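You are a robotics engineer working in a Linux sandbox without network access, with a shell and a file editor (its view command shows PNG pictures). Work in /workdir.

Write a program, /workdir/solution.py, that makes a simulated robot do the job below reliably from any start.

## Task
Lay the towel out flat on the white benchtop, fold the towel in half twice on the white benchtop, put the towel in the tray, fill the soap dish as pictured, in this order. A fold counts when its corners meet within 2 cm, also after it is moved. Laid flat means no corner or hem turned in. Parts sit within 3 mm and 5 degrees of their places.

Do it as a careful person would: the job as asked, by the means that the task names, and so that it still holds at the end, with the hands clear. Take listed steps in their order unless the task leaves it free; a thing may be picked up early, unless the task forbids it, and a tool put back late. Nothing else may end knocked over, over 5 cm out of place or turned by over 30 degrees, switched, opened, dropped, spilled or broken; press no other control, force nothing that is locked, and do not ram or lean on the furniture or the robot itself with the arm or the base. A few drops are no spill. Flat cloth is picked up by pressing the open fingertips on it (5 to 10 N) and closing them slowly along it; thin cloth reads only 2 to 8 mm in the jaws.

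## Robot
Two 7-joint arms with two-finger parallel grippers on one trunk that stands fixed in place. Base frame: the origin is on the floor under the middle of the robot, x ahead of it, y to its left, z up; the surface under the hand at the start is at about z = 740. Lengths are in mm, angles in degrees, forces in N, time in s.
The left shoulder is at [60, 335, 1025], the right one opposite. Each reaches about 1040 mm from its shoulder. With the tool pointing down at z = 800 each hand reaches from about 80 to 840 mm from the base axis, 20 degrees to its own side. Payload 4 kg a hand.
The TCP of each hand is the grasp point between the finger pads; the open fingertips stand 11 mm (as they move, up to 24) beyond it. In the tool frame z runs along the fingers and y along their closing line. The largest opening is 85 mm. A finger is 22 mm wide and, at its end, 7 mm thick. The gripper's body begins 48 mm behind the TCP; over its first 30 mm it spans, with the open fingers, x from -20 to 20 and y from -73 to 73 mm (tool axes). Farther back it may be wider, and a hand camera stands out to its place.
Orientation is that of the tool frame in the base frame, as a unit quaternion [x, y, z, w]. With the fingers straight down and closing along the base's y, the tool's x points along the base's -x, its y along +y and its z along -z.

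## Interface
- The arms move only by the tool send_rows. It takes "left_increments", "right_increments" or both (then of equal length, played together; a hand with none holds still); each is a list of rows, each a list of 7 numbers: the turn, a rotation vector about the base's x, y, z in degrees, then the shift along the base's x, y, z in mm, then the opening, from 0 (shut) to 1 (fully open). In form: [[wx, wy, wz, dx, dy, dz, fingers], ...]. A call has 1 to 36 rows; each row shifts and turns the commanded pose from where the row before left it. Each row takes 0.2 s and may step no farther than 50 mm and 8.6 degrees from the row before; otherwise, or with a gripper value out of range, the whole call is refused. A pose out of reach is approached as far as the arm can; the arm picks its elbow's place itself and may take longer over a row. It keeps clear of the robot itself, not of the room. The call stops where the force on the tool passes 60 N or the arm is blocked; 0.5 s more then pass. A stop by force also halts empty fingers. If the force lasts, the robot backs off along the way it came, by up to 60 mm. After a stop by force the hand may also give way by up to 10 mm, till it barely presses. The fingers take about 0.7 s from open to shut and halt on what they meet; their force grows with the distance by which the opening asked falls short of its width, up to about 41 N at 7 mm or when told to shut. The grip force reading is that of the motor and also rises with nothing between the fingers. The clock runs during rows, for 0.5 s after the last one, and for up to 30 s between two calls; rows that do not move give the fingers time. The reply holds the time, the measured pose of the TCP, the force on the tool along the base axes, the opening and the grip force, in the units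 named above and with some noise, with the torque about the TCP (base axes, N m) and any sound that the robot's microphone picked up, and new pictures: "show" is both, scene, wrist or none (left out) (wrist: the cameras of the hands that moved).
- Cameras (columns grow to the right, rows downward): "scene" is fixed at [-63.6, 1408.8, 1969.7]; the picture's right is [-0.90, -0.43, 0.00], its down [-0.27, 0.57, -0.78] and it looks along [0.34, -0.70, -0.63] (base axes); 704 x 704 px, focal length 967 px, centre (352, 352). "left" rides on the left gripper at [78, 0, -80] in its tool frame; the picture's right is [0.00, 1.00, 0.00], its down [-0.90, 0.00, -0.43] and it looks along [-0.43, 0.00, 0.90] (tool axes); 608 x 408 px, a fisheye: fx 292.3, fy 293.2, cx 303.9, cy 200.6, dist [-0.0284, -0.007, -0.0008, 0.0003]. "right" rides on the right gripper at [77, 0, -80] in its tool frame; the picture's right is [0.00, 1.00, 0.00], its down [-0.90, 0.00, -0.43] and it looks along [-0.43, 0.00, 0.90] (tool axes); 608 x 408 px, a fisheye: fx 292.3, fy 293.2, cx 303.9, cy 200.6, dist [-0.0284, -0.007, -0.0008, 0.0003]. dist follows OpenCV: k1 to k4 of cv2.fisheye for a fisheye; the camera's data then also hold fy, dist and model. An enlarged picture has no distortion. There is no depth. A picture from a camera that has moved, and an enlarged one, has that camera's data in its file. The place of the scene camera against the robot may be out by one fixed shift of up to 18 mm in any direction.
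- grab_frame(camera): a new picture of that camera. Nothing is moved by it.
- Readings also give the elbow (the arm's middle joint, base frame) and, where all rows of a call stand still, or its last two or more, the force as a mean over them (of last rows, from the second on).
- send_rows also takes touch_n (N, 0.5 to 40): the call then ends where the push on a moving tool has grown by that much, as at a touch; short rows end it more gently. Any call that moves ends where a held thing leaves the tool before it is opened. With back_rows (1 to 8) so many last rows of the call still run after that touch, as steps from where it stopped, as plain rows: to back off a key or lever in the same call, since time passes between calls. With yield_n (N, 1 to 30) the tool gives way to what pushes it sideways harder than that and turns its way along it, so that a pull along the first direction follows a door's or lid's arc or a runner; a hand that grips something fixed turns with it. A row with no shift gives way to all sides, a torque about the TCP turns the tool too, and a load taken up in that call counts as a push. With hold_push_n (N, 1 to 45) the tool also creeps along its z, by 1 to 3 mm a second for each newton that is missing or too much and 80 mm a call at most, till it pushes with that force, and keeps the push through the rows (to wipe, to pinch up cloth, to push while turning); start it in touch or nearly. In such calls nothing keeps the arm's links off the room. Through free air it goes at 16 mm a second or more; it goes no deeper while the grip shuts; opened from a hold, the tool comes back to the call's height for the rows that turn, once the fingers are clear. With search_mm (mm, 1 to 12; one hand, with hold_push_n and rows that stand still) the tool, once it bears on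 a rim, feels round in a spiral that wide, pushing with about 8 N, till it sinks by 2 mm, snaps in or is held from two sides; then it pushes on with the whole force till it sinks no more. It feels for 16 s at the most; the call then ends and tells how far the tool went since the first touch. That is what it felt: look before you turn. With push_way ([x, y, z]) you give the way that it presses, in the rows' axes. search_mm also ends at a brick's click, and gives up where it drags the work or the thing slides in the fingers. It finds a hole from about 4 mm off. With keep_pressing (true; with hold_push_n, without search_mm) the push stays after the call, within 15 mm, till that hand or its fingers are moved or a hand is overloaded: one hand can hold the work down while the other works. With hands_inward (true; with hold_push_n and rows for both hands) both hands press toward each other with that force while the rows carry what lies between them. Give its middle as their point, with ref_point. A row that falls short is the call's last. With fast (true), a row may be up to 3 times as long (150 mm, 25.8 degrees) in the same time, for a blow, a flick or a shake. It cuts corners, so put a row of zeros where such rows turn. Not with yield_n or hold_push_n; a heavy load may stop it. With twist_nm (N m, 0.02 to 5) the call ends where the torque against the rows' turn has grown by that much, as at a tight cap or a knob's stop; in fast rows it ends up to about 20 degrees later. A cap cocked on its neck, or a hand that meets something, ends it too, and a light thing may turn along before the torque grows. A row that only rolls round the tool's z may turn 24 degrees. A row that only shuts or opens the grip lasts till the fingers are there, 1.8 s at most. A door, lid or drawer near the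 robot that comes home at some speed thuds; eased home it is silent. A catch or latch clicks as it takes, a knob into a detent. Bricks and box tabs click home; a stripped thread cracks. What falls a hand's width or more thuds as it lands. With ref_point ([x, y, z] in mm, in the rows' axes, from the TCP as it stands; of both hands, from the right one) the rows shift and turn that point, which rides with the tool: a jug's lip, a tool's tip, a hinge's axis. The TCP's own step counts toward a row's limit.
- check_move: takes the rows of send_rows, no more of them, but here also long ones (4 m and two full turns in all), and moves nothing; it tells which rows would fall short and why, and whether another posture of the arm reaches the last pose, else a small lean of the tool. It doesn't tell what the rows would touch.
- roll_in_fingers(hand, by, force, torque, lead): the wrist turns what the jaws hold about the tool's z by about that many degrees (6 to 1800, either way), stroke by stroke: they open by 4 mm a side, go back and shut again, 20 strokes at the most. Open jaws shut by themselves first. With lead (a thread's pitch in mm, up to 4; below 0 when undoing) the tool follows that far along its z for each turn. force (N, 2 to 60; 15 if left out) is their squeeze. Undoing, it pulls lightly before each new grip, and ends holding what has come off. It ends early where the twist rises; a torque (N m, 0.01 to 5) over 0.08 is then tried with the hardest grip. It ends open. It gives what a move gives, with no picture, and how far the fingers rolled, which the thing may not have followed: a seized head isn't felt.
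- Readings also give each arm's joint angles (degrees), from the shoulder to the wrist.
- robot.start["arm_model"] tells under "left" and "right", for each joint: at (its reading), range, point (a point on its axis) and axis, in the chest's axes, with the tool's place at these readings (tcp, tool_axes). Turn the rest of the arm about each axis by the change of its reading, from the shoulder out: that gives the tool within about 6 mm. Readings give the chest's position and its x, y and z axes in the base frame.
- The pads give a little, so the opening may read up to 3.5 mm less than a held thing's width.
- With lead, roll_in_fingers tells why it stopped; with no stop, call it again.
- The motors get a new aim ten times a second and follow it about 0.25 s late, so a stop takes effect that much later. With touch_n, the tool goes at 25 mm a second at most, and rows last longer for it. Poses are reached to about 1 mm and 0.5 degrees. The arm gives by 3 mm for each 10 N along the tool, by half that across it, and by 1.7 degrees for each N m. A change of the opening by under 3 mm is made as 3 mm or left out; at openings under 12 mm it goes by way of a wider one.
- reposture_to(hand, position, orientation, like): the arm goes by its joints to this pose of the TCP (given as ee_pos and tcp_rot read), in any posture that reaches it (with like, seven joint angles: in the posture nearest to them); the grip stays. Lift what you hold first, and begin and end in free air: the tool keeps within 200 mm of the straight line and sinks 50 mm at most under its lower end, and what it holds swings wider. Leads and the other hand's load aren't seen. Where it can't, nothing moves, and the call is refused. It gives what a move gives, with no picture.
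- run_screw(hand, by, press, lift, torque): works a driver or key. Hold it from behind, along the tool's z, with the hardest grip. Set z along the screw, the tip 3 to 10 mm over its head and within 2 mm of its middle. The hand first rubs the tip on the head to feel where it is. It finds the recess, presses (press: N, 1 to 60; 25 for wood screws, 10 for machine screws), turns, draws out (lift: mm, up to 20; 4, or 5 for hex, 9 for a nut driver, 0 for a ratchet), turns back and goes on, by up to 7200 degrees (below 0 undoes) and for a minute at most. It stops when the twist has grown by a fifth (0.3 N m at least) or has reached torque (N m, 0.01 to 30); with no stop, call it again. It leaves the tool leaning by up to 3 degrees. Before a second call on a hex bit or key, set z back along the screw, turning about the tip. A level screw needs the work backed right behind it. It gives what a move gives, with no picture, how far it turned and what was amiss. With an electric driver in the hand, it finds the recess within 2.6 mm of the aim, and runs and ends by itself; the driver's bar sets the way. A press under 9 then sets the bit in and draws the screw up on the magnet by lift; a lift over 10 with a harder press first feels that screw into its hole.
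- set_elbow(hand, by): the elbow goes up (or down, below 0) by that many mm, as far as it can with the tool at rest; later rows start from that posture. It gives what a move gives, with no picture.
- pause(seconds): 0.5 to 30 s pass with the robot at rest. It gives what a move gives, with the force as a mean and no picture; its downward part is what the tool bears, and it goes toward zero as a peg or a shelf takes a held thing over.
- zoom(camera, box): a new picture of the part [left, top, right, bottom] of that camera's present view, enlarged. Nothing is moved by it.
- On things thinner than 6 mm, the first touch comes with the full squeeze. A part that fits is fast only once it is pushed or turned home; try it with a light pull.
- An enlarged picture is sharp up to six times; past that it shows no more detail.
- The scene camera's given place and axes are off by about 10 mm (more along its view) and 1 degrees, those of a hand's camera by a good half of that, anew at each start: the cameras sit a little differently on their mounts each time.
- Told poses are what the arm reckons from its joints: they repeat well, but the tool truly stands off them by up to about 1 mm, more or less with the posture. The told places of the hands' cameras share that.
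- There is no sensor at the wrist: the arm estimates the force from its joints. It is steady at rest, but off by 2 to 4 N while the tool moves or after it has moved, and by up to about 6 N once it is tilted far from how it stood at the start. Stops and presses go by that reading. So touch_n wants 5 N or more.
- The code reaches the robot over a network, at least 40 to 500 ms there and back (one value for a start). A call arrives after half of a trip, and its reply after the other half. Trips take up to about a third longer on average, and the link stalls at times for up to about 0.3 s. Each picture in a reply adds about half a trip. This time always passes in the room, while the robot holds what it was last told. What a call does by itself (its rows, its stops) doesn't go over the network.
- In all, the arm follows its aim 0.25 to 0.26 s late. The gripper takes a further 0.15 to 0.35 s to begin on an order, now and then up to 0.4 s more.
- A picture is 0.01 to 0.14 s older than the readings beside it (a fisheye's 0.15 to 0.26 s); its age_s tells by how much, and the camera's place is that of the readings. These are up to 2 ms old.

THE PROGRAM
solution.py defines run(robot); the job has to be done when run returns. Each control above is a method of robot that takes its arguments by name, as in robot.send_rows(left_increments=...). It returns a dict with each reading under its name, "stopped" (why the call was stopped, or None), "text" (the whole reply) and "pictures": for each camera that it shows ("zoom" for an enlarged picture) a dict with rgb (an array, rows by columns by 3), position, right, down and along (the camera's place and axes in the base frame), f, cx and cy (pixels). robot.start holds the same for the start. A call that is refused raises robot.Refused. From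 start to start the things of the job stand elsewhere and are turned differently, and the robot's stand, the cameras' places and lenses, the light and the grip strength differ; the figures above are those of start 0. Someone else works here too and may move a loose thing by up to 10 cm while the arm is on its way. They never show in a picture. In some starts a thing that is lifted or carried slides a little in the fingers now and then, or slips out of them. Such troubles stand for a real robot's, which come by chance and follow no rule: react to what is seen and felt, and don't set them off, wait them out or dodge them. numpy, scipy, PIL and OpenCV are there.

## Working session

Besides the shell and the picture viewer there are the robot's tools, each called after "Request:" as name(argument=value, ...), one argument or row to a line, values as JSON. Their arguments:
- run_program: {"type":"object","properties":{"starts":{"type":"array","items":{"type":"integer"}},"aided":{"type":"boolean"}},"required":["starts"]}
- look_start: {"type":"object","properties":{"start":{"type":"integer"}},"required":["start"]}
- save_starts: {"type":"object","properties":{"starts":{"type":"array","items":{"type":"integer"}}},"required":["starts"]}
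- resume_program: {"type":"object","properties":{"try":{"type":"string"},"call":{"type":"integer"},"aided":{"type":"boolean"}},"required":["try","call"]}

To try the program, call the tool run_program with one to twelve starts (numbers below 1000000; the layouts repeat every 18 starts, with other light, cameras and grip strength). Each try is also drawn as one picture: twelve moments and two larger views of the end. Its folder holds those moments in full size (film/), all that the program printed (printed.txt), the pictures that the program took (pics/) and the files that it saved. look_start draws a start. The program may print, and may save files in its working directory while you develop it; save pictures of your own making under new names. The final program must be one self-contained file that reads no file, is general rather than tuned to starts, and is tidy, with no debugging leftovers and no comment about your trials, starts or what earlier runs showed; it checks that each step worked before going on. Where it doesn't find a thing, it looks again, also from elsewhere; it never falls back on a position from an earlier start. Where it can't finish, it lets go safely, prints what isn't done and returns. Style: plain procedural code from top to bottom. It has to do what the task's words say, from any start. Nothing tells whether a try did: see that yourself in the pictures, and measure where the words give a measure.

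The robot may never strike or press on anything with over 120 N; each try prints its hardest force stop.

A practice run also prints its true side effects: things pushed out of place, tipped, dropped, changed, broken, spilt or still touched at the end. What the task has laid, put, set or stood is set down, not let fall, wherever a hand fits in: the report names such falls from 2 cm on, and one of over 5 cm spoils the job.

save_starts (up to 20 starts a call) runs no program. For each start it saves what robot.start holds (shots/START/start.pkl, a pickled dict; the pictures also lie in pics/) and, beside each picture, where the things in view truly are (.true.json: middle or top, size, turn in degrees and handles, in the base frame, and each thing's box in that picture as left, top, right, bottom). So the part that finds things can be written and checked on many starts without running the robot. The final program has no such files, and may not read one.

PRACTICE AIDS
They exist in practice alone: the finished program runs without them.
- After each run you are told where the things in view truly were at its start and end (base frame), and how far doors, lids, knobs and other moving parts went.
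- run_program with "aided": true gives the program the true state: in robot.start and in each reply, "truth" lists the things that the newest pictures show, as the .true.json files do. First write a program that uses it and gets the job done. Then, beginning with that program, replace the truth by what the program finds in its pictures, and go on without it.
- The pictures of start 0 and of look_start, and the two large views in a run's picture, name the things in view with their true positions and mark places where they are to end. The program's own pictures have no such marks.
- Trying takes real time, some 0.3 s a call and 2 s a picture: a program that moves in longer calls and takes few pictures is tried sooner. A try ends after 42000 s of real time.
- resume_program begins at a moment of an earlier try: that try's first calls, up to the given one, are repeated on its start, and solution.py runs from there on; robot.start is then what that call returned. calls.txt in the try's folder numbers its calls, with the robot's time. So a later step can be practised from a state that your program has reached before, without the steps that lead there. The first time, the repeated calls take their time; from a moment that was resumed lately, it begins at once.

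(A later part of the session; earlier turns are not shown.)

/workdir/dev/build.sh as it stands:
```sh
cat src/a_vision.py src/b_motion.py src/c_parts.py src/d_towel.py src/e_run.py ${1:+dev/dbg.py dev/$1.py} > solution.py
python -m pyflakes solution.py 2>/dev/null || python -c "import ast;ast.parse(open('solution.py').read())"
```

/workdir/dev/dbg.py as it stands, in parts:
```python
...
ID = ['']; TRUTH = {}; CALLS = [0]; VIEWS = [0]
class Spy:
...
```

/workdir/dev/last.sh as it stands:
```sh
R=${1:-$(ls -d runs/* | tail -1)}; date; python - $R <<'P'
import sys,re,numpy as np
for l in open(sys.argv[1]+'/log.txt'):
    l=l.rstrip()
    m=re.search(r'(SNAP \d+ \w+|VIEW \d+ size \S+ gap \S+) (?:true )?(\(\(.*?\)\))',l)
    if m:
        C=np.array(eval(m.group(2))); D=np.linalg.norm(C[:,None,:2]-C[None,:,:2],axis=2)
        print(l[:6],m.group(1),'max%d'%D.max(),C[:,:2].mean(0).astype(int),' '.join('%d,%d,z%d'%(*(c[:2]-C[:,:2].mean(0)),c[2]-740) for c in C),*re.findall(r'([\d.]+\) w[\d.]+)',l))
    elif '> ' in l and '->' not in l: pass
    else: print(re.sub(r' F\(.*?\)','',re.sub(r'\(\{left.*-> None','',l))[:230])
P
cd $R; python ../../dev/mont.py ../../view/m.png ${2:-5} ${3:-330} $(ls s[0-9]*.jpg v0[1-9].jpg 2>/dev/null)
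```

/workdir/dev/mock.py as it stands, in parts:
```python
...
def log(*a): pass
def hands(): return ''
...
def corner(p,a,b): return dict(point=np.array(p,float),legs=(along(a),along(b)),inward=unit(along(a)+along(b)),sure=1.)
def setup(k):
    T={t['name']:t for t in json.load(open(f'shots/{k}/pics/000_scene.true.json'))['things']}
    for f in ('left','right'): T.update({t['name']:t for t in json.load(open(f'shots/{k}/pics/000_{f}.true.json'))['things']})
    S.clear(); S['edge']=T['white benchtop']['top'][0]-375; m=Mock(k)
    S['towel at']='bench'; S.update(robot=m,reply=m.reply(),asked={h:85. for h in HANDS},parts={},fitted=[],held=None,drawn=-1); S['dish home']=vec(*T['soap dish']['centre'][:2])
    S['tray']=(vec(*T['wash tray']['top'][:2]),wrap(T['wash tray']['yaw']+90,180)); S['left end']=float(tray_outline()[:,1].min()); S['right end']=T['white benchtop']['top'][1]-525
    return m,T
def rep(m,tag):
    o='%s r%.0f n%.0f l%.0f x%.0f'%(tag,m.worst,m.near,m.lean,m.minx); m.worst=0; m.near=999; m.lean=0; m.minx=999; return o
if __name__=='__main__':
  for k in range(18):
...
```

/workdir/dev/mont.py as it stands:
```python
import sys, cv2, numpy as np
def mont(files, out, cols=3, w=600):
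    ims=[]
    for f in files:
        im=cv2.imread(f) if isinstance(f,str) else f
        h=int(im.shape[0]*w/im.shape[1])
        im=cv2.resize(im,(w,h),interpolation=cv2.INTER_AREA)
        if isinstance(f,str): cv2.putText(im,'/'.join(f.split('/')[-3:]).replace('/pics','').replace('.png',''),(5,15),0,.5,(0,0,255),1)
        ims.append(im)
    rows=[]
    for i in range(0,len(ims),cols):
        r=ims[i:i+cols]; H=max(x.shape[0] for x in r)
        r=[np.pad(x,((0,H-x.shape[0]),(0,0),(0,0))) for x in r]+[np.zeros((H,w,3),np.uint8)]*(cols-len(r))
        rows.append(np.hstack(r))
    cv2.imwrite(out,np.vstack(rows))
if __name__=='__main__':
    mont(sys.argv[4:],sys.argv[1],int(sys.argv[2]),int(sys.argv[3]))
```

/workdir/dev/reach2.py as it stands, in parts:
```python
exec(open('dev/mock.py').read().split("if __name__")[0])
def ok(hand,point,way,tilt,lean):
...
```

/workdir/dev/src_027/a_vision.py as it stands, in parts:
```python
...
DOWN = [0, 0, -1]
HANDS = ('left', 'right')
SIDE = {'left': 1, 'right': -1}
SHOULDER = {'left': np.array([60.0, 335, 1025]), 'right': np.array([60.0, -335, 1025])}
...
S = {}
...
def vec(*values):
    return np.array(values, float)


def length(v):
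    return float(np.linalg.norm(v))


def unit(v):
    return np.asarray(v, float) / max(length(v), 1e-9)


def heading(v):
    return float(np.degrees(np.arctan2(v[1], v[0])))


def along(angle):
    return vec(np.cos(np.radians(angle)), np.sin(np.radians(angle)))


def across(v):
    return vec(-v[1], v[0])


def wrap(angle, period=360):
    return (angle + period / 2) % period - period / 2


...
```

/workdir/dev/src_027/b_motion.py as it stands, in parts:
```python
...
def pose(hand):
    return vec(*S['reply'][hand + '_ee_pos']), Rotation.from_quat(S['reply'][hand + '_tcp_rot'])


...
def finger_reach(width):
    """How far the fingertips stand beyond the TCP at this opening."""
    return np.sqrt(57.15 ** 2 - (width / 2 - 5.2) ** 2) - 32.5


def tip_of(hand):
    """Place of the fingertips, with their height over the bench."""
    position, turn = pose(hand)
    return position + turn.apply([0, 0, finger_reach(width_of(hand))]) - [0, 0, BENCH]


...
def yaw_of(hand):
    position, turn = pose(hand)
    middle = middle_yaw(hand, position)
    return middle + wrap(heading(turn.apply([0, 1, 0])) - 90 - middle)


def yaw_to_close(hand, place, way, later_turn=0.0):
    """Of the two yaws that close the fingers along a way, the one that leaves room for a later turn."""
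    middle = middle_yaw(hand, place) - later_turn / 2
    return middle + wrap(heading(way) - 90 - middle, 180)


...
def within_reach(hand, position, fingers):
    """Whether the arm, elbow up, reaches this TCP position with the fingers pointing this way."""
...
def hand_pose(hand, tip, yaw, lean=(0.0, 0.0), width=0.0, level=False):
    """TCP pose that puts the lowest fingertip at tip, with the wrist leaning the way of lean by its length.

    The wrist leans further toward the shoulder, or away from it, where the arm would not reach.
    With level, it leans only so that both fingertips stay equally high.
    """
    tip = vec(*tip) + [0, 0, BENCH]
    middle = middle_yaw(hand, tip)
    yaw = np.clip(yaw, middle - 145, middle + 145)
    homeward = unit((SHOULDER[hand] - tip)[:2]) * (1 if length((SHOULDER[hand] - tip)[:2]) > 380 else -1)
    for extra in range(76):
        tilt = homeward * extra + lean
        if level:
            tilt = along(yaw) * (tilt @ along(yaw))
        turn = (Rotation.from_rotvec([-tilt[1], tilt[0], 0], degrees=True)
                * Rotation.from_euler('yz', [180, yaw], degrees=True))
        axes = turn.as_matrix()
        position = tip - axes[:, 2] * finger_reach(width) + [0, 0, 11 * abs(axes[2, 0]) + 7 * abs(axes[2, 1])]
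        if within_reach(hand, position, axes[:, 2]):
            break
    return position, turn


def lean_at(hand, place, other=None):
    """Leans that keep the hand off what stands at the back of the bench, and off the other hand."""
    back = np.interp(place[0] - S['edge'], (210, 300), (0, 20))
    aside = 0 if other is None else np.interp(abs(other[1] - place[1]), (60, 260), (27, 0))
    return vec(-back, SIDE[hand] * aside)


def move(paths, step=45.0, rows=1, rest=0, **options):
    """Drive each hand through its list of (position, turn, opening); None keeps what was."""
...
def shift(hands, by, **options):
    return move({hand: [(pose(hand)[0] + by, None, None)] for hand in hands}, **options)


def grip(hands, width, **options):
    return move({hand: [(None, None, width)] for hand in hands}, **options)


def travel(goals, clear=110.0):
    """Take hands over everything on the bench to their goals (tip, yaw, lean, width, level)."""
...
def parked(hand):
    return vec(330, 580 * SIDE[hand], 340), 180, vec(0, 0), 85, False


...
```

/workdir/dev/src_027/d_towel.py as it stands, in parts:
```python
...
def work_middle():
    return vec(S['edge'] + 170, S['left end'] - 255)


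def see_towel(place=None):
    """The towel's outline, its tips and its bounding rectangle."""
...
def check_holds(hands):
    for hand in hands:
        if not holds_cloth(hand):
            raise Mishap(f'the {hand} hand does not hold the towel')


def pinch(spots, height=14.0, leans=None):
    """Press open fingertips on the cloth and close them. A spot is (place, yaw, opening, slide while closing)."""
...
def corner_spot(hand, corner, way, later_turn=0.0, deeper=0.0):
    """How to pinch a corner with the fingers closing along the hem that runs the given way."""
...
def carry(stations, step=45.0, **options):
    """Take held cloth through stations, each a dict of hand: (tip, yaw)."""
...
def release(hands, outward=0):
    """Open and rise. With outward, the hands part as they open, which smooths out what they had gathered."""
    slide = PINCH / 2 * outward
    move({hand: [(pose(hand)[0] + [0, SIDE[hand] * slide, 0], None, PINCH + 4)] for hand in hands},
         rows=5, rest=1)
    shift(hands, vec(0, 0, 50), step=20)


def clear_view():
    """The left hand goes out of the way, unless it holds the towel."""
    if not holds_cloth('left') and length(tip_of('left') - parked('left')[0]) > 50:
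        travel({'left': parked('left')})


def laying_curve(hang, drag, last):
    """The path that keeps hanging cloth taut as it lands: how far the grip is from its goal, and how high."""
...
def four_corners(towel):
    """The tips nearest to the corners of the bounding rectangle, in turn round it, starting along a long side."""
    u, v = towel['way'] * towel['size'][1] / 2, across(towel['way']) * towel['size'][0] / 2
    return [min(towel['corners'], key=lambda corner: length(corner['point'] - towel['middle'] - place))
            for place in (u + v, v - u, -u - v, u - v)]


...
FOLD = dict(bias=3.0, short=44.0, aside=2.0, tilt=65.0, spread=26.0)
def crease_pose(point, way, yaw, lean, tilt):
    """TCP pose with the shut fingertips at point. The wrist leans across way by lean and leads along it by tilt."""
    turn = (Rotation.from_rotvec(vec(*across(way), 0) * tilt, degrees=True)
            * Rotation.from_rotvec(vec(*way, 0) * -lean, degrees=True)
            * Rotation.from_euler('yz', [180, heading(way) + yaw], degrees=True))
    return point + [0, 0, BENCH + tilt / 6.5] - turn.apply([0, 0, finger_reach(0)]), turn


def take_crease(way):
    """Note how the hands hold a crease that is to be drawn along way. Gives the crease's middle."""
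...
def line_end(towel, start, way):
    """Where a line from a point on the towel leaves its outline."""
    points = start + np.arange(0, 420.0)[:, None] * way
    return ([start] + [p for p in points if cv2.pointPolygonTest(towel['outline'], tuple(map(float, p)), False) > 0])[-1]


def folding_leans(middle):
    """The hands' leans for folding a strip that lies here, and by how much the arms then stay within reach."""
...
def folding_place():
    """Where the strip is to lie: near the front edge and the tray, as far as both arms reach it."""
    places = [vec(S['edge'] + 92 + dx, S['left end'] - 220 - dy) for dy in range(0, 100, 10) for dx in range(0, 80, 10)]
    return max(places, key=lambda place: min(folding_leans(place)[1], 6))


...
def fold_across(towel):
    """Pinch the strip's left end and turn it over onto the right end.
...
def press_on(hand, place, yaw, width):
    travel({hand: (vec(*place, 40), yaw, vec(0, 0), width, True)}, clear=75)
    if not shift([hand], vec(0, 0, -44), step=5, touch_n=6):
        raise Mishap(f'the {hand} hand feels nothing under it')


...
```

View /workdir/view/m.png

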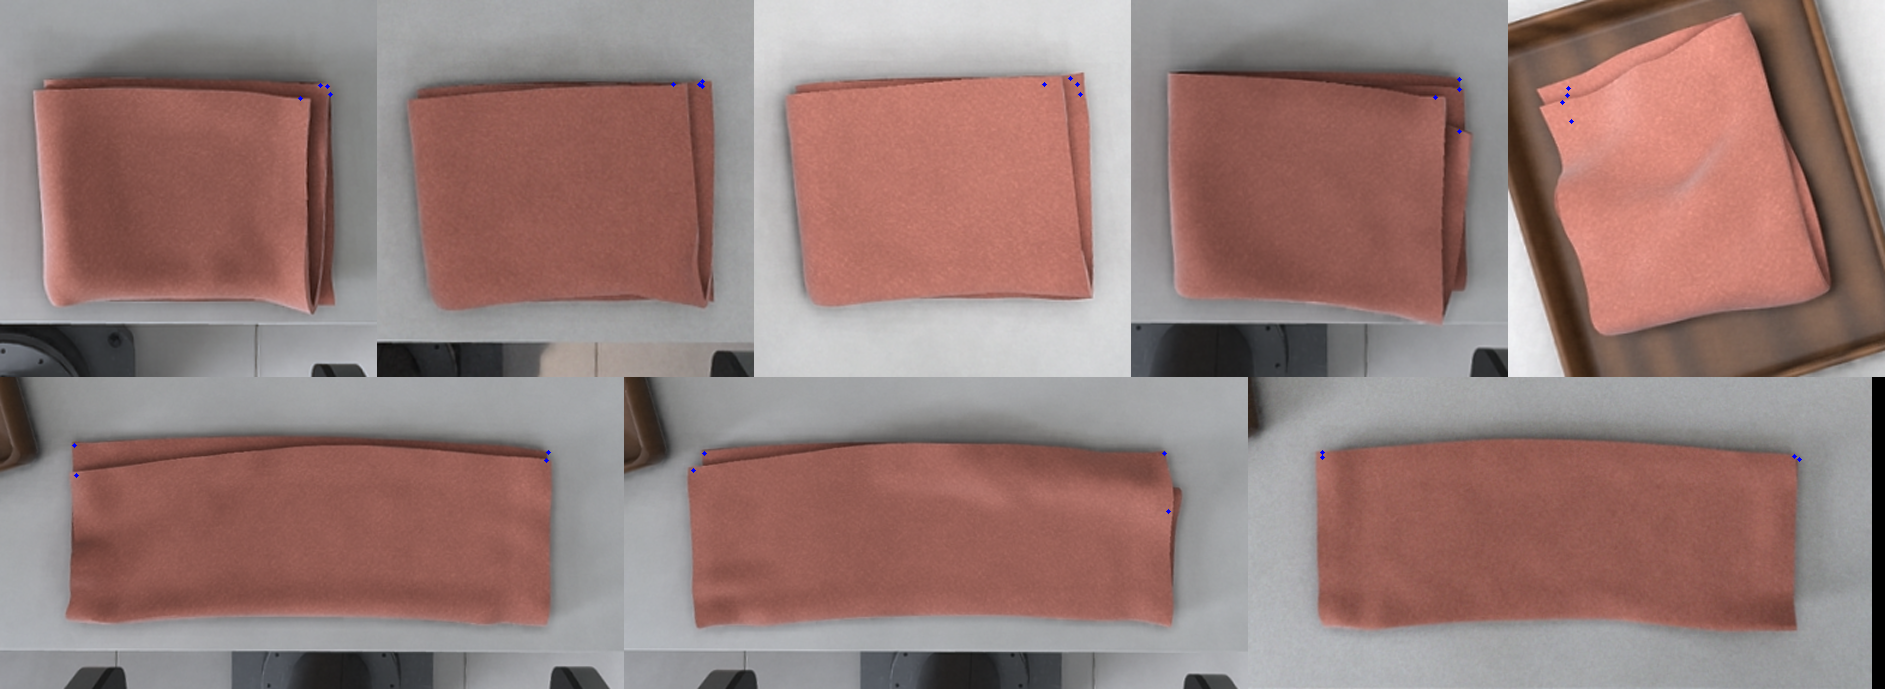

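```bash
cd /workdir; python - <<'P'
import re
s=open('src/b_motion.py').read()
old=s[s.index("    homeward = unit((SHOULDER[hand] - tip)[:2]) *"):s.index("def lean_at")]
new='''    homeward, extra = unit((SHOULDER[hand] - tip)[:2]), 0
    for _ in range(76):
        tilt = homeward * extra + lean
        if level:
            tilt = along(yaw) * (tilt @ along(yaw))
        turn = (Rotation.from_rotvec([-tilt[1], tilt[0], 0], degrees=True)
                * Rotation.from_euler('yz', [180, yaw], degrees=True))
        axes = turn.as_matrix()
        position = tip - axes[:, 2] * finger_reach(width) + [0, 0, 11 * abs(axes[2, 0]) + 7 * abs(axes[2, 1])]
        if within_reach(hand, position, axes[:, 2]):
            break
        extra += 1 if length(position - 310 * axes[:, 2] - SHOULDER[hand]) > 256 else -1
    return position, turn


'''
s=s.replace(old,new); open('src/b_motion.py','w').write(s)
P
cat > dev/st.py <<'P'
STATES = {
 7: dict(edge=374, R=-462, L=256, mount=(5.7,-3.1,-5.0,0.30,0.49,0.61), white=(0.06,0.10), tray=((703,390),9.3), parts={'soap':(587,-416),'grid':(683,-415),'loofah':(539,-339),'dish':(434,-329),'lid':(808,-343)}),
 15: dict(edge=326, R=-414, L=296, mount=(-6.5,1.73,11.8,-0.12,0.16,0.13), white=(-0.01,0.05), tray=((520,444),16.6), parts={'soap':(628,-370),'grid':(412,-292),'loofah':(475,-346),'dish':(380,-370),'lid':(574,-288)}),
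}
def restore(robot, k):
    d = STATES[k]; ID[0] = 's%d' % k
    S.update(robot=Spy(robot), reply=robot.start, asked={h: min(85., float(robot.start[h + '_width'])) for h in HANDS}, fitted=[], held=None, drawn=-1)
    S.update({'edge': d['edge'], 'right end': d['R'], 'left end': d['L'], 'mount': vec(*d['mount']), 'white': vec(*d['white']), 'tray': (vec(*d['tray'][0]), d['tray'][1]), 'towel at': 'bench'})
    S['parts'] = {n: vec(*p) for n, p in d['parts'].items()}; S['dish home'] = S['parts']['dish']
def tell(tag):
    S['robot'].zoom(camera='scene', box=[200, 200, 500, 500]); log('SNAP 0', tag, TRUTH['towel']['own_corners'], hands())
P
cat > dev/x4b.py <<'P'
def take_end(towel):
    way = -towel['way'] * np.sign(towel['way'][1])
    outward = {hand: -SIDE[hand] * across(way) for hand in HANDS}
    sides = {hand: line_end(towel, towel['middle'] - way * 165, outward[hand]) - outward[hand] * 22 for hand in HANDS}
    leans = folding_leans(towel['middle'])[0]; log('leans', leans)
    pinch({hand: (line_end(towel, sides[hand], -way) + way * 25, 270 + heading(way), 42, way * 16) for hand in HANDS},
          20, {hand: across(way) * leans[hand] for hand in HANDS})
    return way, take_crease(way)
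def carry2(stations, way, step):
    move({hand: [(*crease_pose(vec(*(place + across(way) * aside), height), way, yaw, lean, tilts[hand == 'right']), None)
                 for place, height, tilts in stations] for hand, (aside, yaw, lean) in S['crease'].items()}, step)
    check_holds(HANDS)
def redraw(towel):
    way, start = take_end(towel)
    way = vec(0, -1); end = folding_place() - way * 160; hang, drag = 365, 25
    carry2([(start + way * 15, 45, (0, 0)), (start + way * 90, 190, (-5, 0)), (start + way * 220, 330, (-15, 0)), (end + way * (hang + drag), hang + 25, (-25, 0))], way, 30); snap('hang', 130)
    curve = [(end + way * b, h, (-25 * h / hang, 0)) for b, h in laying_curve(hang, drag, 9)]
    carry2(curve[:4], way, 25); snap('landing', 130)
    carry2(curve[4:], way, 25); snap('landed', 100)
    move({hand: [(pose(hand)[0] + vec(*way * -12, 0), None, 42)] for hand in HANDS}, rows=5, rest=1)
    shift(HANDS, vec(*way * -8, 60), step=20)
    move({hand: [(pose(hand)[0] + vec(-20, 60 * SIDE[hand], 40), None, None)] for hand in HANDS})
def run(robot):
    restore(robot, 7)
    try:
        t = see_towel(); redraw(t)
        t = see_towel(); FOLD['short'] = 36; fold_across(t)
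        t = see_towel()
    except Exception as e:
        log(repr(e), hands(), S['reply']['left_joint angles'], S['reply']['right_joint angles']); print(repr(e))
P
cat dev/st.py dev/x4b.py > dev/x4.py; sh dev/build.sh x4
cat > dev/mock4.py <<'P'
exec(open('dev/mock.py').read().split("if __name__")[0])
def snap(*a): pass
exec(open('dev/x4b.py').read())
for k in range(18):
    m,T=setup(k); M=work_middle(); o=[]
    travel({h:parked(h) for h in HANDS})
    look=lambda: (grip(HANDS,40),clear_view(),travel({'right':(vec(M[0]-50,M[1],320),180,vec(-13,0),85,False)}))
    def rect(c,a,b,w):
        u=along(w); P=[c+u*i*b/2+across(u)*j*a/2 for i,j in ((1,1),(1,-1),(-1,-1),(-1,1))]
        return dict(middle=c,way=u,size=vec(a,b),corners=[corner(p,0,90) for p in P],outline=np.float32(P))
    P=folding_place(); look(); rep(m,''); redraw(rect(P,155,400,91)); print(k,P,folding_leans(P),rep(m,'redraw'))
P
python dev/mock4.py
```

```text
0 [467.         -19.46748352] ({'right': 6, 'left': -20.0}, 15.772686636236358) redraw r711 n120 l32 x278
1 [ 517.        -125.2224884] ({'right': 0, 'left': -34.0}, 16.094228792119225) redraw r706 n123 l41 x256
2 [ 417.        -101.9379425] ({'right': 6, 'left': -28.0}, 45.05165155256344) redraw r672 n123 l37 x186
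3 [ 467.         -122.10617828] ({'right': 6, 'left': -28.0}, 21.811933394009202) redraw r700 n123 l37 x236
4 [377.         -33.97567749] ({'right': 10, 'left': -16.0}, 7.264484249082841) redraw r655 n120 l30 x210
5 [317.         -90.86665344] ({'right': 6, 'left': -20.0}, 13.270765688466724) redraw r656 n120 l32 x128
6 [467.         -52.93516541] ({'right': 6, 'left': -28.0}, 34.79590675936504) redraw r688 n123 l37 x236
7 [467.           8.75326538] ({'right': 3, 'left': -23.0}, 7.477146328985668) redraw r720 n120 l34 x262
8 [467.         -18.97567749] ({'right': 6, 'left': -20.0}, 15.427579641408443) redraw r711 n120 l32 x278
9 [477.          11.66558838] ({'right': 0, 'left': -26.0}, 8.425623462704039) redraw r717 n120 l36 x256
10 [417.         -13.39122009] ({'right': 10, 'left': -16.0}, 21.654469760852237) redraw r696 n120 l30 x250
11 [417.          -4.66052246] ({'right': 10, 'left': -16.0}, 16.287673297981485) redraw r703 n120 l30 x250
12 [ 417.       -129.409729] ({'right': 6, 'left': -28.0}, 27.201027055405802) redraw r694 n123 l37 x186
13 [ 417.         -130.86087036] ({'right': 6, 'left': -28.0}, 25.78381766128814) redraw r695 n123 l37 x186
14 [367.         -67.35113525] ({'right': 6, 'left': -20.0}, 13.67315411694932) redraw r646 n120 l32 x178
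15 [417.         8.590271] ({'right': 10, 'left': -16.0}, 8.485151586919415) redraw r712 n120 l30 x250
16 [387.         -24.36029053] ({'right': 10, 'left': -16.0}, 7.071868456913421) redraw r668 n120 l30 x220
17 [ 417.         -124.10617828] ({'right': 6, 'left': -28.0}, 32.37935233497387) redraw r690 n123 l37 x186
```

Request:
resume_program(
  try="027_start7",
  call=114,
  aided=true,
)

```text
start 7: the program ran to its end; ended at 325 s after 36 calls; force stops 0; side effects: none; picture: runs/028_start7/film.png
truly, at the start (base frame, mm): towel middle [538.0, 117.0, 762.0], its own corners [[626.0, 158.0, 743.0], [564.0, 17.0, 743.0], [577.0, 29.0, 763.0], [507.0, 236.0, 743.0]], 28% lying open; white benchtop top [750.0, 60.0, 740.0], turned -90.0 degrees; wash tray top [700.0, 394.0, 746.0], turned -80.0 degrees; soap dish middle [433.0, -331.0, 765.0], turned -60.0 degrees; drain grid middle [525.0, -172.0, 746.0], turned 33.0 degrees; loofah pad middle [432.0, -90.0, 745.0], turned -179.0 degrees; round soap middle [586.0, -292.0, 748.0], turned -96.0 degrees; dish lid middle [808.0, -345.0, 754.0], turned 30.0 degrees; turmeric carton middle [500.0, -615.0, 749.0], turned -82.0 degrees; peel carton middle [600.0, -610.0, 749.0], turned -100.0 degrees; rosewater carton middle [690.0, -615.0, 749.0], turned -86.0 degrees
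truly, at the end (base frame, mm): towel middle [501.0, -96.0, 753.0], its own corners [[577.0, -193.0, 758.0], [581.0, -173.0, 744.0], [555.0, -187.0, 743.0], [574.0, -170.0, 770.0]], 28% lying open; white benchtop top [750.0, 60.0, 740.0], turned -90.0 degrees; wash tray top [700.0, 394.0, 746.0], turned -80.0 degrees; soap dish middle [433.0, -331.0, 765.0], turned -60.0 degrees; drain grid middle [684.0, -420.0, 746.0], turned 33.0 degrees; loofah pad middle [539.0, -340.0, 745.0], turned -179.0 degrees; round soap middle [586.0, -420.0, 748.0], turned -97.0 degrees; dish lid middle [808.0, -345.0, 754.0], turned 30.0 degrees
truly, parts that move: gift box left front ear turns from 90 (shut) to 0 (open) degrees: -0 at the start, -0 to -0 on the way, -0 at the end; gift box left side turns from 90 (shut) to 0 (open) degrees: -0 at the start, -0 to -0 on the way, -0 at the end; gift box left back ear turns from 90 (shut) to 0 (open) degrees: 0 at the start, 0 to 0 on the way, 0 at the end; gift box left lid wing turns from 90 (shut) to 0 (open) degrees: 0 at the start, 0 to 0 on the way, 0 at the end; gift box back wall turns from 90 (shut) to 0 (open) degrees: -0 at the start, -0 to -0 on the way, -0 at the end
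```

```bash
cd /workdir; sh dev/last.sh
```

```text
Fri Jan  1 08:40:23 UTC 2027
 249.8 VIEW 0 size (159,401) gap 0.93 max397 [567  13] 3,197,z8 0,-195,z10 -2,-199,z3 0,197,z3
 249.8 #2 leans {right:-3 left:-29.0}
 262.6 #7 pinch  L(449,173,9.2) w10.5 R(551,178,7.2) w9.2
 268.4 SNAP 0 hang max31 [ 562 -222] 3,9,z381 12,-16,z32 -14,0,z10 -1,7,z376 382) w7.6 382) w8.9
 272.9 SNAP 1 landing max209 [568 -94] -2,101,z239 18,-92,z5 -8,-107,z3 -7,98,z234 238) w7.6 240) w8.9
 276.5 SNAP 2 landed max368 [564  -1] 1,181,z9 15,-173,z5 -11,-187,z3 -4,179,z4 12.7) w7.6 10.5) w8.9
 288.9 VIEW 1 size (160,402) gap 0.93 max393 [566  12] 4,193,z8 13,-186,z5 -13,-200,z3 -4,193,z3
 300.6 #24 pinch  L(450,172,8.7) w8.4 R(548,174,5.7) w8.9
 324.5 VIEW 2 size (160,216) gap 0.93 max29 [ 571 -180] 5,-12,z18 9,7,z4 -16,-6,z3 2,10,z30
```

View /workdir/view/m.png

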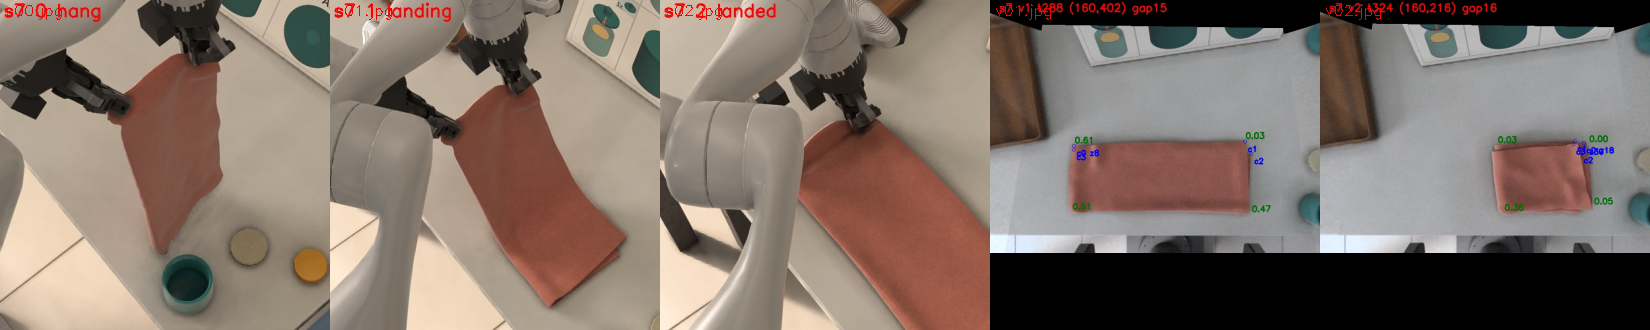

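```bash
cd /workdir; ls runs | tail -3; cat runs/028_start7/log.txt | cut -c1-250 | tail -22
```

```text
027_start16
027_start7
028_start7
 249.8 #2 VIEW 0 size (159,401) gap 0.93 true ((571,211,748),(568,-182,750),(565,-186,743),(567,211,743)) 0.50 (((423,-183),0.82),((570,216),0.80),((569,-185),0.81),((428,214),0.61))
 249.8 #2 leans {right:-3 left:-29.0}
 262.6 #7 pinch ({left:((447,188),180,42,(-0.10,-16.0)) right:((552,189),180,42,(-0.10,-16.0))},20,{left:(-29.0,0.19) right:(-3.00,0.02)}) -> None L(449,173,9.2) w10.5 F(-1,3,6) R(551,178,7.2) w9.2 F(0,5,9)
 268.4 #9 SNAP 0 hang ((566,-213,1121),(575,-239,772),(548,-223,750),(561,-215,1116)) 0.07 L(445,-215,382) w7.6 F(1,0,0) R(548,-217,382) w8.9 F(0,3,-1) (83.2,24.8,35.1,72.3,-4.3,50.9,-59.7) (10.6,24.3,-5.2,57.2,3.2,95.6,-15.1)
 272.9 #11 SNAP 1 landing ((566,7.0,979),(587,-187,745),(560,-202,743),(561,4.0,974)) 0.27 L(444,2.01,238) w7.6 F(1,0,0) R(547,2.26,240) w8.9 F(-2,3,-2) (80.3,11.2,39.1,116,4.0,23.7,-51.6) (32.5,38.5,-6.3,59.3,6.4,79.5,-38.0)
 276.5 #13 SNAP 2 landed ((566,180,749),(580,-174,745),(553,-188,743),(560,178,744)) 0.47 L(445,174,12.7) w7.6 F(-2,-2,13) R(547,176,10.5) w8.9 F(0,0,0) (53.8,39.7,27.2,141,2.60,-21.9,-38.5) (46.1,68.0,-3.7,40.5,6.5,69.2,-50.0)
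 288.9 #19 VIEW 1 size (160,402) gap 0.93 true ((571,205,748),(580,-174,745),(553,-188,743),(562,205,743)) 0.51 (((571,208),0.61),((419,-183),0.47),((423,214),0.51))
 300.6 #24 pinch ({left:((447,189),180,42,(-0.13,-16.0)) right:((548,186),180,42,(-0.13,-16.0))},20,{left:(-29.0,0.24) right:(-3.00,0.02)}) -> None L(450,172,8.7) w8.4 F(0,3,7) R(548,174,5.7) w8.9 F(-1,4,6)
 324.5 #32 VIEW 2 size (160,216) gap 0.93 true ((577,-193,758),(581,-173,744),(555,-187,743),(574,-170,770)) 0.28 (((421,-12.3),0.36))
```

```bash
cd /workdir; cat > dev/x4b.py <<'P'
def shear(towel, tilt, stroke, press):
    way = -towel['way'] * np.sign(towel['way'][1]); out = across(way)
    ends = [line_end(towel, line_end(towel, towel['middle'] + s * way * 165, out) - out * 22, s * way) for s in (-1, 1)]
    pinch({'left': (ends[0] + way * 25, 270 + heading(way), 42, way * 16)}, 20); tell('pinched')
    p = tip_of('left')
    move({'left': [(*crease_pose(vec(*(p[:2] + way * 4), 22), way, 90 + 180 * round(wrap(yaw_of('left') - heading(way) - 90) / 180), 0, tilt), None)]}, 15)
    press_on('right', ends[1] - way * 40, 270 + heading(way), 20); tell('pressed')
    shift(['right'], vec(*way * stroke, 0), step=4, hold_push_n=press, push_way=DOWN); snap('stroked', 130)
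    shift(['right'], vec(0, 0, 80), step=20); tell('lifted')
    move({'left': [(*hand_pose('left', vec(*(p[:2]), 10), yaw_of('left')), None)]}, 15)
    move({'left': [(pose('left')[0] + vec(*way * -16, 0), None, 42)]}, rows=5, rest=1)
    shift(['left'], vec(*way * -8, 70), step=20)
def run(robot):
    restore(robot, 7)
    try:
        t = see_towel(); shear(t, 0, 20, 5)
        t = see_towel(); shear(t, 45, 20, 5)
        t = see_towel()
    except Exception as e:
        log(repr(e), hands(), S['reply']['left_joint angles'], S['reply']['right_joint angles']); print(repr(e))
P
cat dev/st.py dev/x4b.py > dev/x4.py; sh dev/build.sh x4
```

```text
(no output)
```

Request:
resume_program(
  try="027_start7",
  call=114,
  aided=true,
)

```text
start 7: the program ran to its end; ended at 292 s after 29 calls; force stops 0; side effects: wash towel is still touched; picture: runs/029_start7/film.png
truly, at the start (base frame, mm): towel middle [538.0, 117.0, 762.0], its own corners [[626.0, 158.0, 743.0], [564.0, 17.0, 743.0], [577.0, 29.0, 763.0], [507.0, 236.0, 743.0]], 28% lying open; white benchtop top [750.0, 60.0, 740.0], turned -90.0 degrees; wash tray top [700.0, 394.0, 746.0], turned -80.0 degrees; soap dish middle [433.0, -331.0, 765.0], turned -60.0 degrees; drain grid middle [525.0, -172.0, 746.0], turned 33.0 degrees; loofah pad middle [432.0, -90.0, 745.0], turned -179.0 degrees; round soap middle [586.0, -292.0, 748.0], turned -96.0 degrees; dish lid middle [808.0, -345.0, 754.0], turned 30.0 degrees; turmeric carton middle [500.0, -615.0, 749.0], turned -82.0 degrees; peel carton middle [600.0, -610.0, 749.0], turned -100.0 degrees; rosewater carton middle [690.0, -615.0, 749.0], turned -86.0 degrees
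truly, at the end (base frame, mm): towel middle [506.0, 12.0, 747.0], its own corners [[575.0, 170.0, 750.0], [575.0, -181.0, 749.0], [570.0, -188.0, 743.0], [564.0, 171.0, 744.0]], 47% lying open; white benchtop top [750.0, 60.0, 740.0], turned -90.0 degrees; wash tray top [700.0, 394.0, 746.0], turned -80.0 degrees; soap dish middle [433.0, -331.0, 765.0], turned -60.0 degrees; drain grid middle [684.0, -420.0, 746.0], turned 33.0 degrees; loofah pad middle [539.0, -340.0, 745.0], turned -179.0 degrees; round soap middle [586.0, -420.0, 748.0], turned -97.0 degrees; dish lid middle [808.0, -345.0, 754.0], turned 30.0 degrees; tray middle [700.0, 394.0, 754.0], turned -80.0 degrees; soap leaflet middle [873.0, -28.0, 873.0], turned -82.0 degrees
Mishap('the right hand did not get there: out of reach')
```

```bash
cd /workdir; sh dev/last.sh; grep SNAP $(ls -d runs/* | tail -1)/log.txt | grep -o 'SNAP [0-9] [a-z]*\|L(.*R(.*F([^)]*)' | paste - -
```

```text
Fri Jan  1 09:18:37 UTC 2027
 249.8 VIEW 0 size (159,400) gap 0.93 max397 [567  13] 3,197,z8 0,-195,z10 -2,-199,z3 0,197,z3
 259.0 #5 pinch  L(555,175,6.6) w8.9 R(494,1.61,323) w85.3
 259.0 SNAP 0 pinched max363 [569  -2] 2,181,z5 0,-178,z10 -1,-182,z3 -2,179,z2 6.6) w8.9 323) w85.3
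 265.8 SNAP 0 pressed max357 [568  -4] 1,177,z17 2,-174,z12 0,-179,z3 -3,175,z13 18.8) w8.4 7.4) w19.7
 267.7 SNAP 0 stroked max372 [568 -12] 1,185,z17 1,-181,z13 0,-186,z3 -3,182,z13 18.8) w8.9 6.5) w20.0
 269.6 SNAP 0 lifted max365 [569  -9] 1,182,z17 3,-179,z10 0,-183,z3 -4,180,z13 18.7) w8.4 83.3) w19.7
 280.9 VIEW 1 size (152,408) gap 0.96 max393 [573   9] 5,193,z8 1,-191,z9 -2,-197,z3 -3,195,z3
 289.3 #23 pinch  L(555,168,6.4) w7.6 R(494,1.50,323) w84.8
 289.3 SNAP 0 pinched max359 [571  -7] 4,178,z6 3,-175,z9 -1,-181,z3 -6,178,z1 6.4) w7.6 323) w84.8
 292.1 #26 Mishap('the right hand did not get there: out of reach') L(555,167,10.4) w7.3 R(503,-17.8,285) w52.9 (19.9,51.8,-11.9,82.4,27.2,56.8,-45.0) (34.7,26.7,-6.8,72.9,9.9,73.3,-43.0)
SNAP 0 pinched	L(555,175,6.6) w8.9 F(1,3,8) R(494,1.61,323) w85.3 F(0,1,-1)
SNAP 0 pressed	L(553,169,18.8) w8.4 F(1,0,0) R(549,-144,7.4) w19.7 F(0,0,2)
SNAP 0 stroked	L(553,169,18.8) w8.9 F(1,-2,0) R(549,-161,6.5) w20.0 F(1,5,2)
SNAP 0 lifted	L(553,169,18.7) w8.4 F(1,0,0) R(549,-165,83.3) w19.7 F(0,1,-1)
SNAP 0 pinched	L(555,168,6.4) w7.6 F(2,2,6) R(494,1.50,323) w84.8 F(1,4,-2)
```

View /workdir/view/m.png

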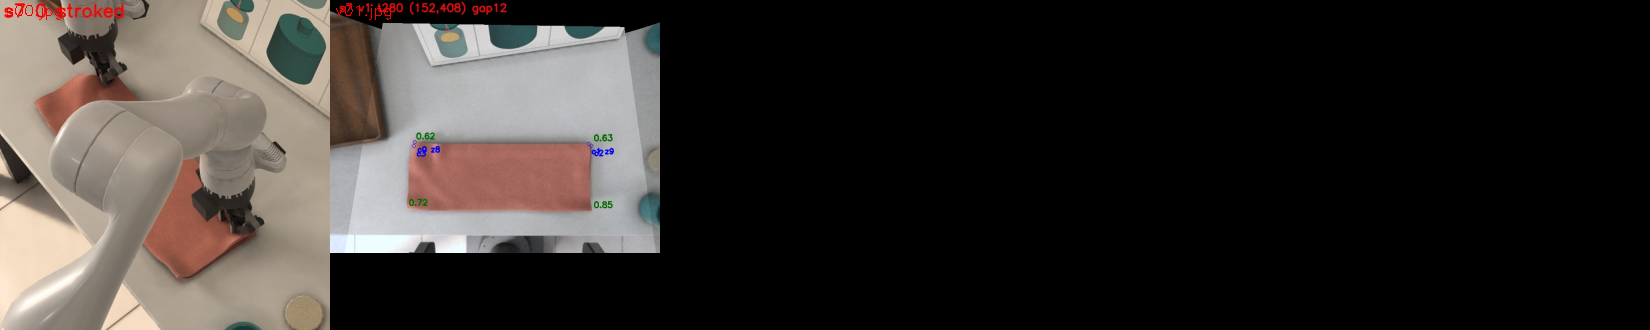

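```bash
cd /workdir; cat > dev/x5b.py <<'P'
def ends(towel):
    cs = sorted(four_corners(towel), key=lambda c: c['point'][0])
    near, far = ({h: max(pair, key=lambda c: SIDE[h] * c['point'][1]) for h in HANDS} for pair in (cs[:2], cs[2:]))
    return near, far
def fold_a(towel, short=16, shear=9):
    near, far = ends(towel)
    hem = unit(near['left']['point'] - near['right']['point']); fhem = unit(far['left']['point'] - far['right']['point']); way = -across(fhem)
    pinch({h: corner_spot(h, near[h], -SIDE[h] * hem) for h in HANDS}, 25, {h: vec(-15, 0) for h in HANDS})
    start = {h: tip_of(h)[:2] for h in HANDS}; yaw = {h: yaw_of(h) for h in HANDS}
    end = {h: far[h]['point'] - SIDE[h] * fhem * 39 - way * short - fhem * shear for h in HANDS}
    def st(share, height): return {h: (vec(*(start[h] + (end[h] - start[h]) * share), height), yaw[h]) for h in HANDS}
    carry([st(.04, 40), st(.25, 100), st(.5, 125)], 25); snap('top', 130)
    carry([st(.78, 85), st(.95, 35), st(1, 14)], 20); snap('landed', 130)
    release(HANDS, 1)
def fold_b(towel, short=40, shear=9):
    near, far = ends(towel)
    hem = unit(near['left']['point'] - near['right']['point']); fhem = unit(far['left']['point'] - far['right']['point']); way = -across(fhem)
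    spots = {}
    for h in HANDS:
        p = near[h]['point'] - SIDE[h] * hem * 18 + way * 22
        spots[h] = (p, yaw_to_close(h, p, way), 36, way * 14)
    pinch(spots, 20)
    start = {h: tip_of(h)[:2] for h in HANDS}; yaw = {h: yaw_of(h) for h in HANDS}
    end = {h: far[h]['point'] - SIDE[h] * fhem * 18 - way * short - fhem * shear for h in HANDS}
    def st(share, height): return {h: [(*hand_pose(h, vec(*(start[h] + (end[h] - start[h]) * s), z), yaw[h], level=True), None) for s, z in zip(share, height)] for h in HANDS}
    move(st((.04, .25, .5), (40, 95, 115)), 25); snap('top', 130)
    move(st((.75, .95, 1), (80, 35, 16)), 20); snap('landed', 130)
    grip(HANDS, 34, rows=5, rest=1); shift(HANDS, vec(0, 0, 60), step=12)
def run(robot):
    restore(robot, 7)
    try:
        t = see_towel(); MODE(t)
        t = see_towel()
    except Exception as e:
        log(repr(e), hands(), S['reply']['left_joint angles'], S['reply']['right_joint angles']); print(repr(e))
P
(cat dev/st.py dev/x5b.py; echo 'MODE=fold_a') > dev/x5.py; sh dev/build.sh x5
```

```text
(no output)
```

Request:
resume_program(
  try="027_start7",
  call=101,
  aided=true,
)

```text
start 7: the program ran to its end; ended at 244 s after 18 calls; force stops 0; side effects: none; picture: runs/030_start7/film.png
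truly, at the start (base frame, mm): towel middle [538.0, 117.0, 762.0], its own corners [[626.0, 158.0, 743.0], [564.0, 17.0, 743.0], [577.0, 29.0, 763.0], [507.0, 236.0, 743.0]], 28% lying open; white benchtop top [750.0, 60.0, 740.0], turned -90.0 degrees; wash tray top [700.0, 394.0, 746.0], turned -80.0 degrees; soap dish middle [433.0, -331.0, 765.0], turned -60.0 degrees; drain grid middle [525.0, -172.0, 746.0], turned 33.0 degrees; loofah pad middle [432.0, -90.0, 745.0], turned -179.0 degrees; round soap middle [586.0, -292.0, 748.0], turned -96.0 degrees; dish lid middle [808.0, -345.0, 754.0], turned 30.0 degrees; turmeric carton middle [500.0, -615.0, 749.0], turned -82.0 degrees; peel carton middle [600.0, -610.0, 749.0], turned -100.0 degrees; rosewater carton middle [690.0, -615.0, 749.0], turned -86.0 degrees
truly, at the end (base frame, mm): towel middle [646.0, 6.0, 748.0], its own corners [[696.0, 209.0, 743.0], [722.0, -182.0, 744.0], [738.0, -170.0, 756.0], [687.0, 187.0, 756.0]], 47% lying open; white benchtop top [750.0, 60.0, 740.0], turned -90.0 degrees; wash tray top [700.0, 394.0, 746.0], turned -80.0 degrees; soap dish middle [433.0, -331.0, 765.0], turned -60.0 degrees; drain grid middle [684.0, -420.0, 746.0], turned 33.0 degrees; loofah pad middle [539.0, -340.0, 745.0], turned -179.0 degrees; round soap middle [586.0, -420.0, 748.0], turned -97.0 degrees; dish lid middle [808.0, -345.0, 754.0], turned 30.0 degrees
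truly, parts that move: gift box left front ear turns from 90 (shut) to 0 (open) degrees: -0 at the start, -0 to -0 on the way, -0 at the end; gift box left side turns from 90 (shut) to 0 (open) degrees: -0 at the start, -0 to -0 on the way, -0 at the end; gift box left back ear turns from 90 (shut) to 0 (open) degrees: 0 at the start, 0 to 0 on the way, 0 at the end; gift box left lid wing turns from 90 (shut) to 0 (open) degrees: 0 at the start, 0 to 0 on the way, 0 at the end; gift box back wall turns from 90 (shut) to 0 (open) degrees: -0 at the start, -0 to -0 on the way, -0 at the end
```

```bash
cd /workdir; sh dev/last.sh "" 3 450; cp view/m.png view/m1.png; (cat dev/st.py dev/x5b.py; echo 'MODE=fold_b') > dev/x5.py; sh dev/build.sh x5
```

```text
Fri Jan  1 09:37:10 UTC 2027
 215.5 VIEW 0 size (305,399) gap 0.94 max486 [565   3] 131,203,z3 155,-182,z4 -126,-209,z3 -159,187,z4
 227.4 #6 pinch  L(421,152,7.6) w3.5 R(449,-165,4.9) w5.9
 230.5 #7 carry  -> False L(554,157,123) w3.5 R(575,-158,121) w2.7
 230.5 SNAP 0 top max396 [628   8] 59,203,z3 92,-188,z4 -72,-170,z122 -79,155,z109 123) w3.5 121) w2.7
 233.8 #9 carry  -> False L(687,159,17.9) w3.5 R(705,-149,18.2) w2.7
 233.8 SNAP 1 landed max391 [697  11] -2,199,z3 23,-191,z5 -11,-165,z12 -10,156,z13 17.9) w3.5 18.2) w2.7
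 243.8 VIEW 1 size (166,409) gap 0.80 max391 [710  11] -14,198,z3 11,-193,z4 27,-181,z16 -23,176,z16
```

Request:
resume_program(
  try="027_start7",
  call=101,
  aided=true,
)

```text
start 7: the program ran to its end; ended at 244 s after 18 calls; force stops 0; side effects: none; picture: runs/031_start7/film.png
truly, at the start (base frame, mm): towel middle [538.0, 117.0, 762.0], its own corners [[626.0, 158.0, 743.0], [564.0, 17.0, 743.0], [577.0, 29.0, 763.0], [507.0, 236.0, 743.0]], 28% lying open; white benchtop top [750.0, 60.0, 740.0], turned -90.0 degrees; wash tray top [700.0, 394.0, 746.0], turned -80.0 degrees; soap dish middle [433.0, -331.0, 765.0], turned -60.0 degrees; drain grid middle [525.0, -172.0, 746.0], turned 33.0 degrees; loofah pad middle [432.0, -90.0, 745.0], turned -179.0 degrees; round soap middle [586.0, -292.0, 748.0], turned -96.0 degrees; dish lid middle [808.0, -345.0, 754.0], turned 30.0 degrees; turmeric carton middle [500.0, -615.0, 749.0], turned -82.0 degrees; peel carton middle [600.0, -610.0, 749.0], turned -100.0 degrees; rosewater carton middle [690.0, -615.0, 749.0], turned -86.0 degrees
truly, at the end (base frame, mm): towel middle [639.0, 6.0, 746.0], its own corners [[695.0, 212.0, 743.0], [722.0, -181.0, 743.0], [723.0, -184.0, 751.0], [708.0, 193.0, 750.0]], 51% lying open; white benchtop top [750.0, 60.0, 740.0], turned -90.0 degrees; wash tray top [700.0, 394.0, 746.0], turned -80.0 degrees; soap dish middle [433.0, -331.0, 765.0], turned -60.0 degrees; drain grid middle [684.0, -420.0, 746.0], turned 33.0 degrees; loofah pad middle [539.0, -340.0, 745.0], turned -179.0 degrees; round soap middle [586.0, -420.0, 748.0], turned -97.0 degrees; dish lid middle [808.0, -345.0, 754.0], turned 30.0 degrees
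```

```bash
cd /workdir; sh dev/last.sh "" 3 450; python dev/mont.py view/m.png 1 1350 view/m1.png view/m.png
```

```text
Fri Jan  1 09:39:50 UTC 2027
 215.5 VIEW 0 size (304,398) gap 0.94 max486 [565   3] 131,203,z3 155,-182,z4 -126,-209,z3 -159,187,z4
 226.0 #6 pinch  L(444,175,3.0) w4.1 R(473,-184,2.90) w5.7
 228.2 SNAP 0 top max423 [634   5] 60,204,z3 87,-184,z4 -57,-202,z110 -90,182,z98 112) w4.1 111) w5.7
 231.3 SNAP 1 landed max400 [687   7] 9,203,z3 37,-186,z5 -7,-197,z15 -39,180,z13 16.4) w4.1 16.6) w5.7
 243.2 VIEW 1 size (161,405) gap 0.91 max396 [712  10] -17,202,z3 10,-191,z3 11,-194,z11 -4,183,z10
```

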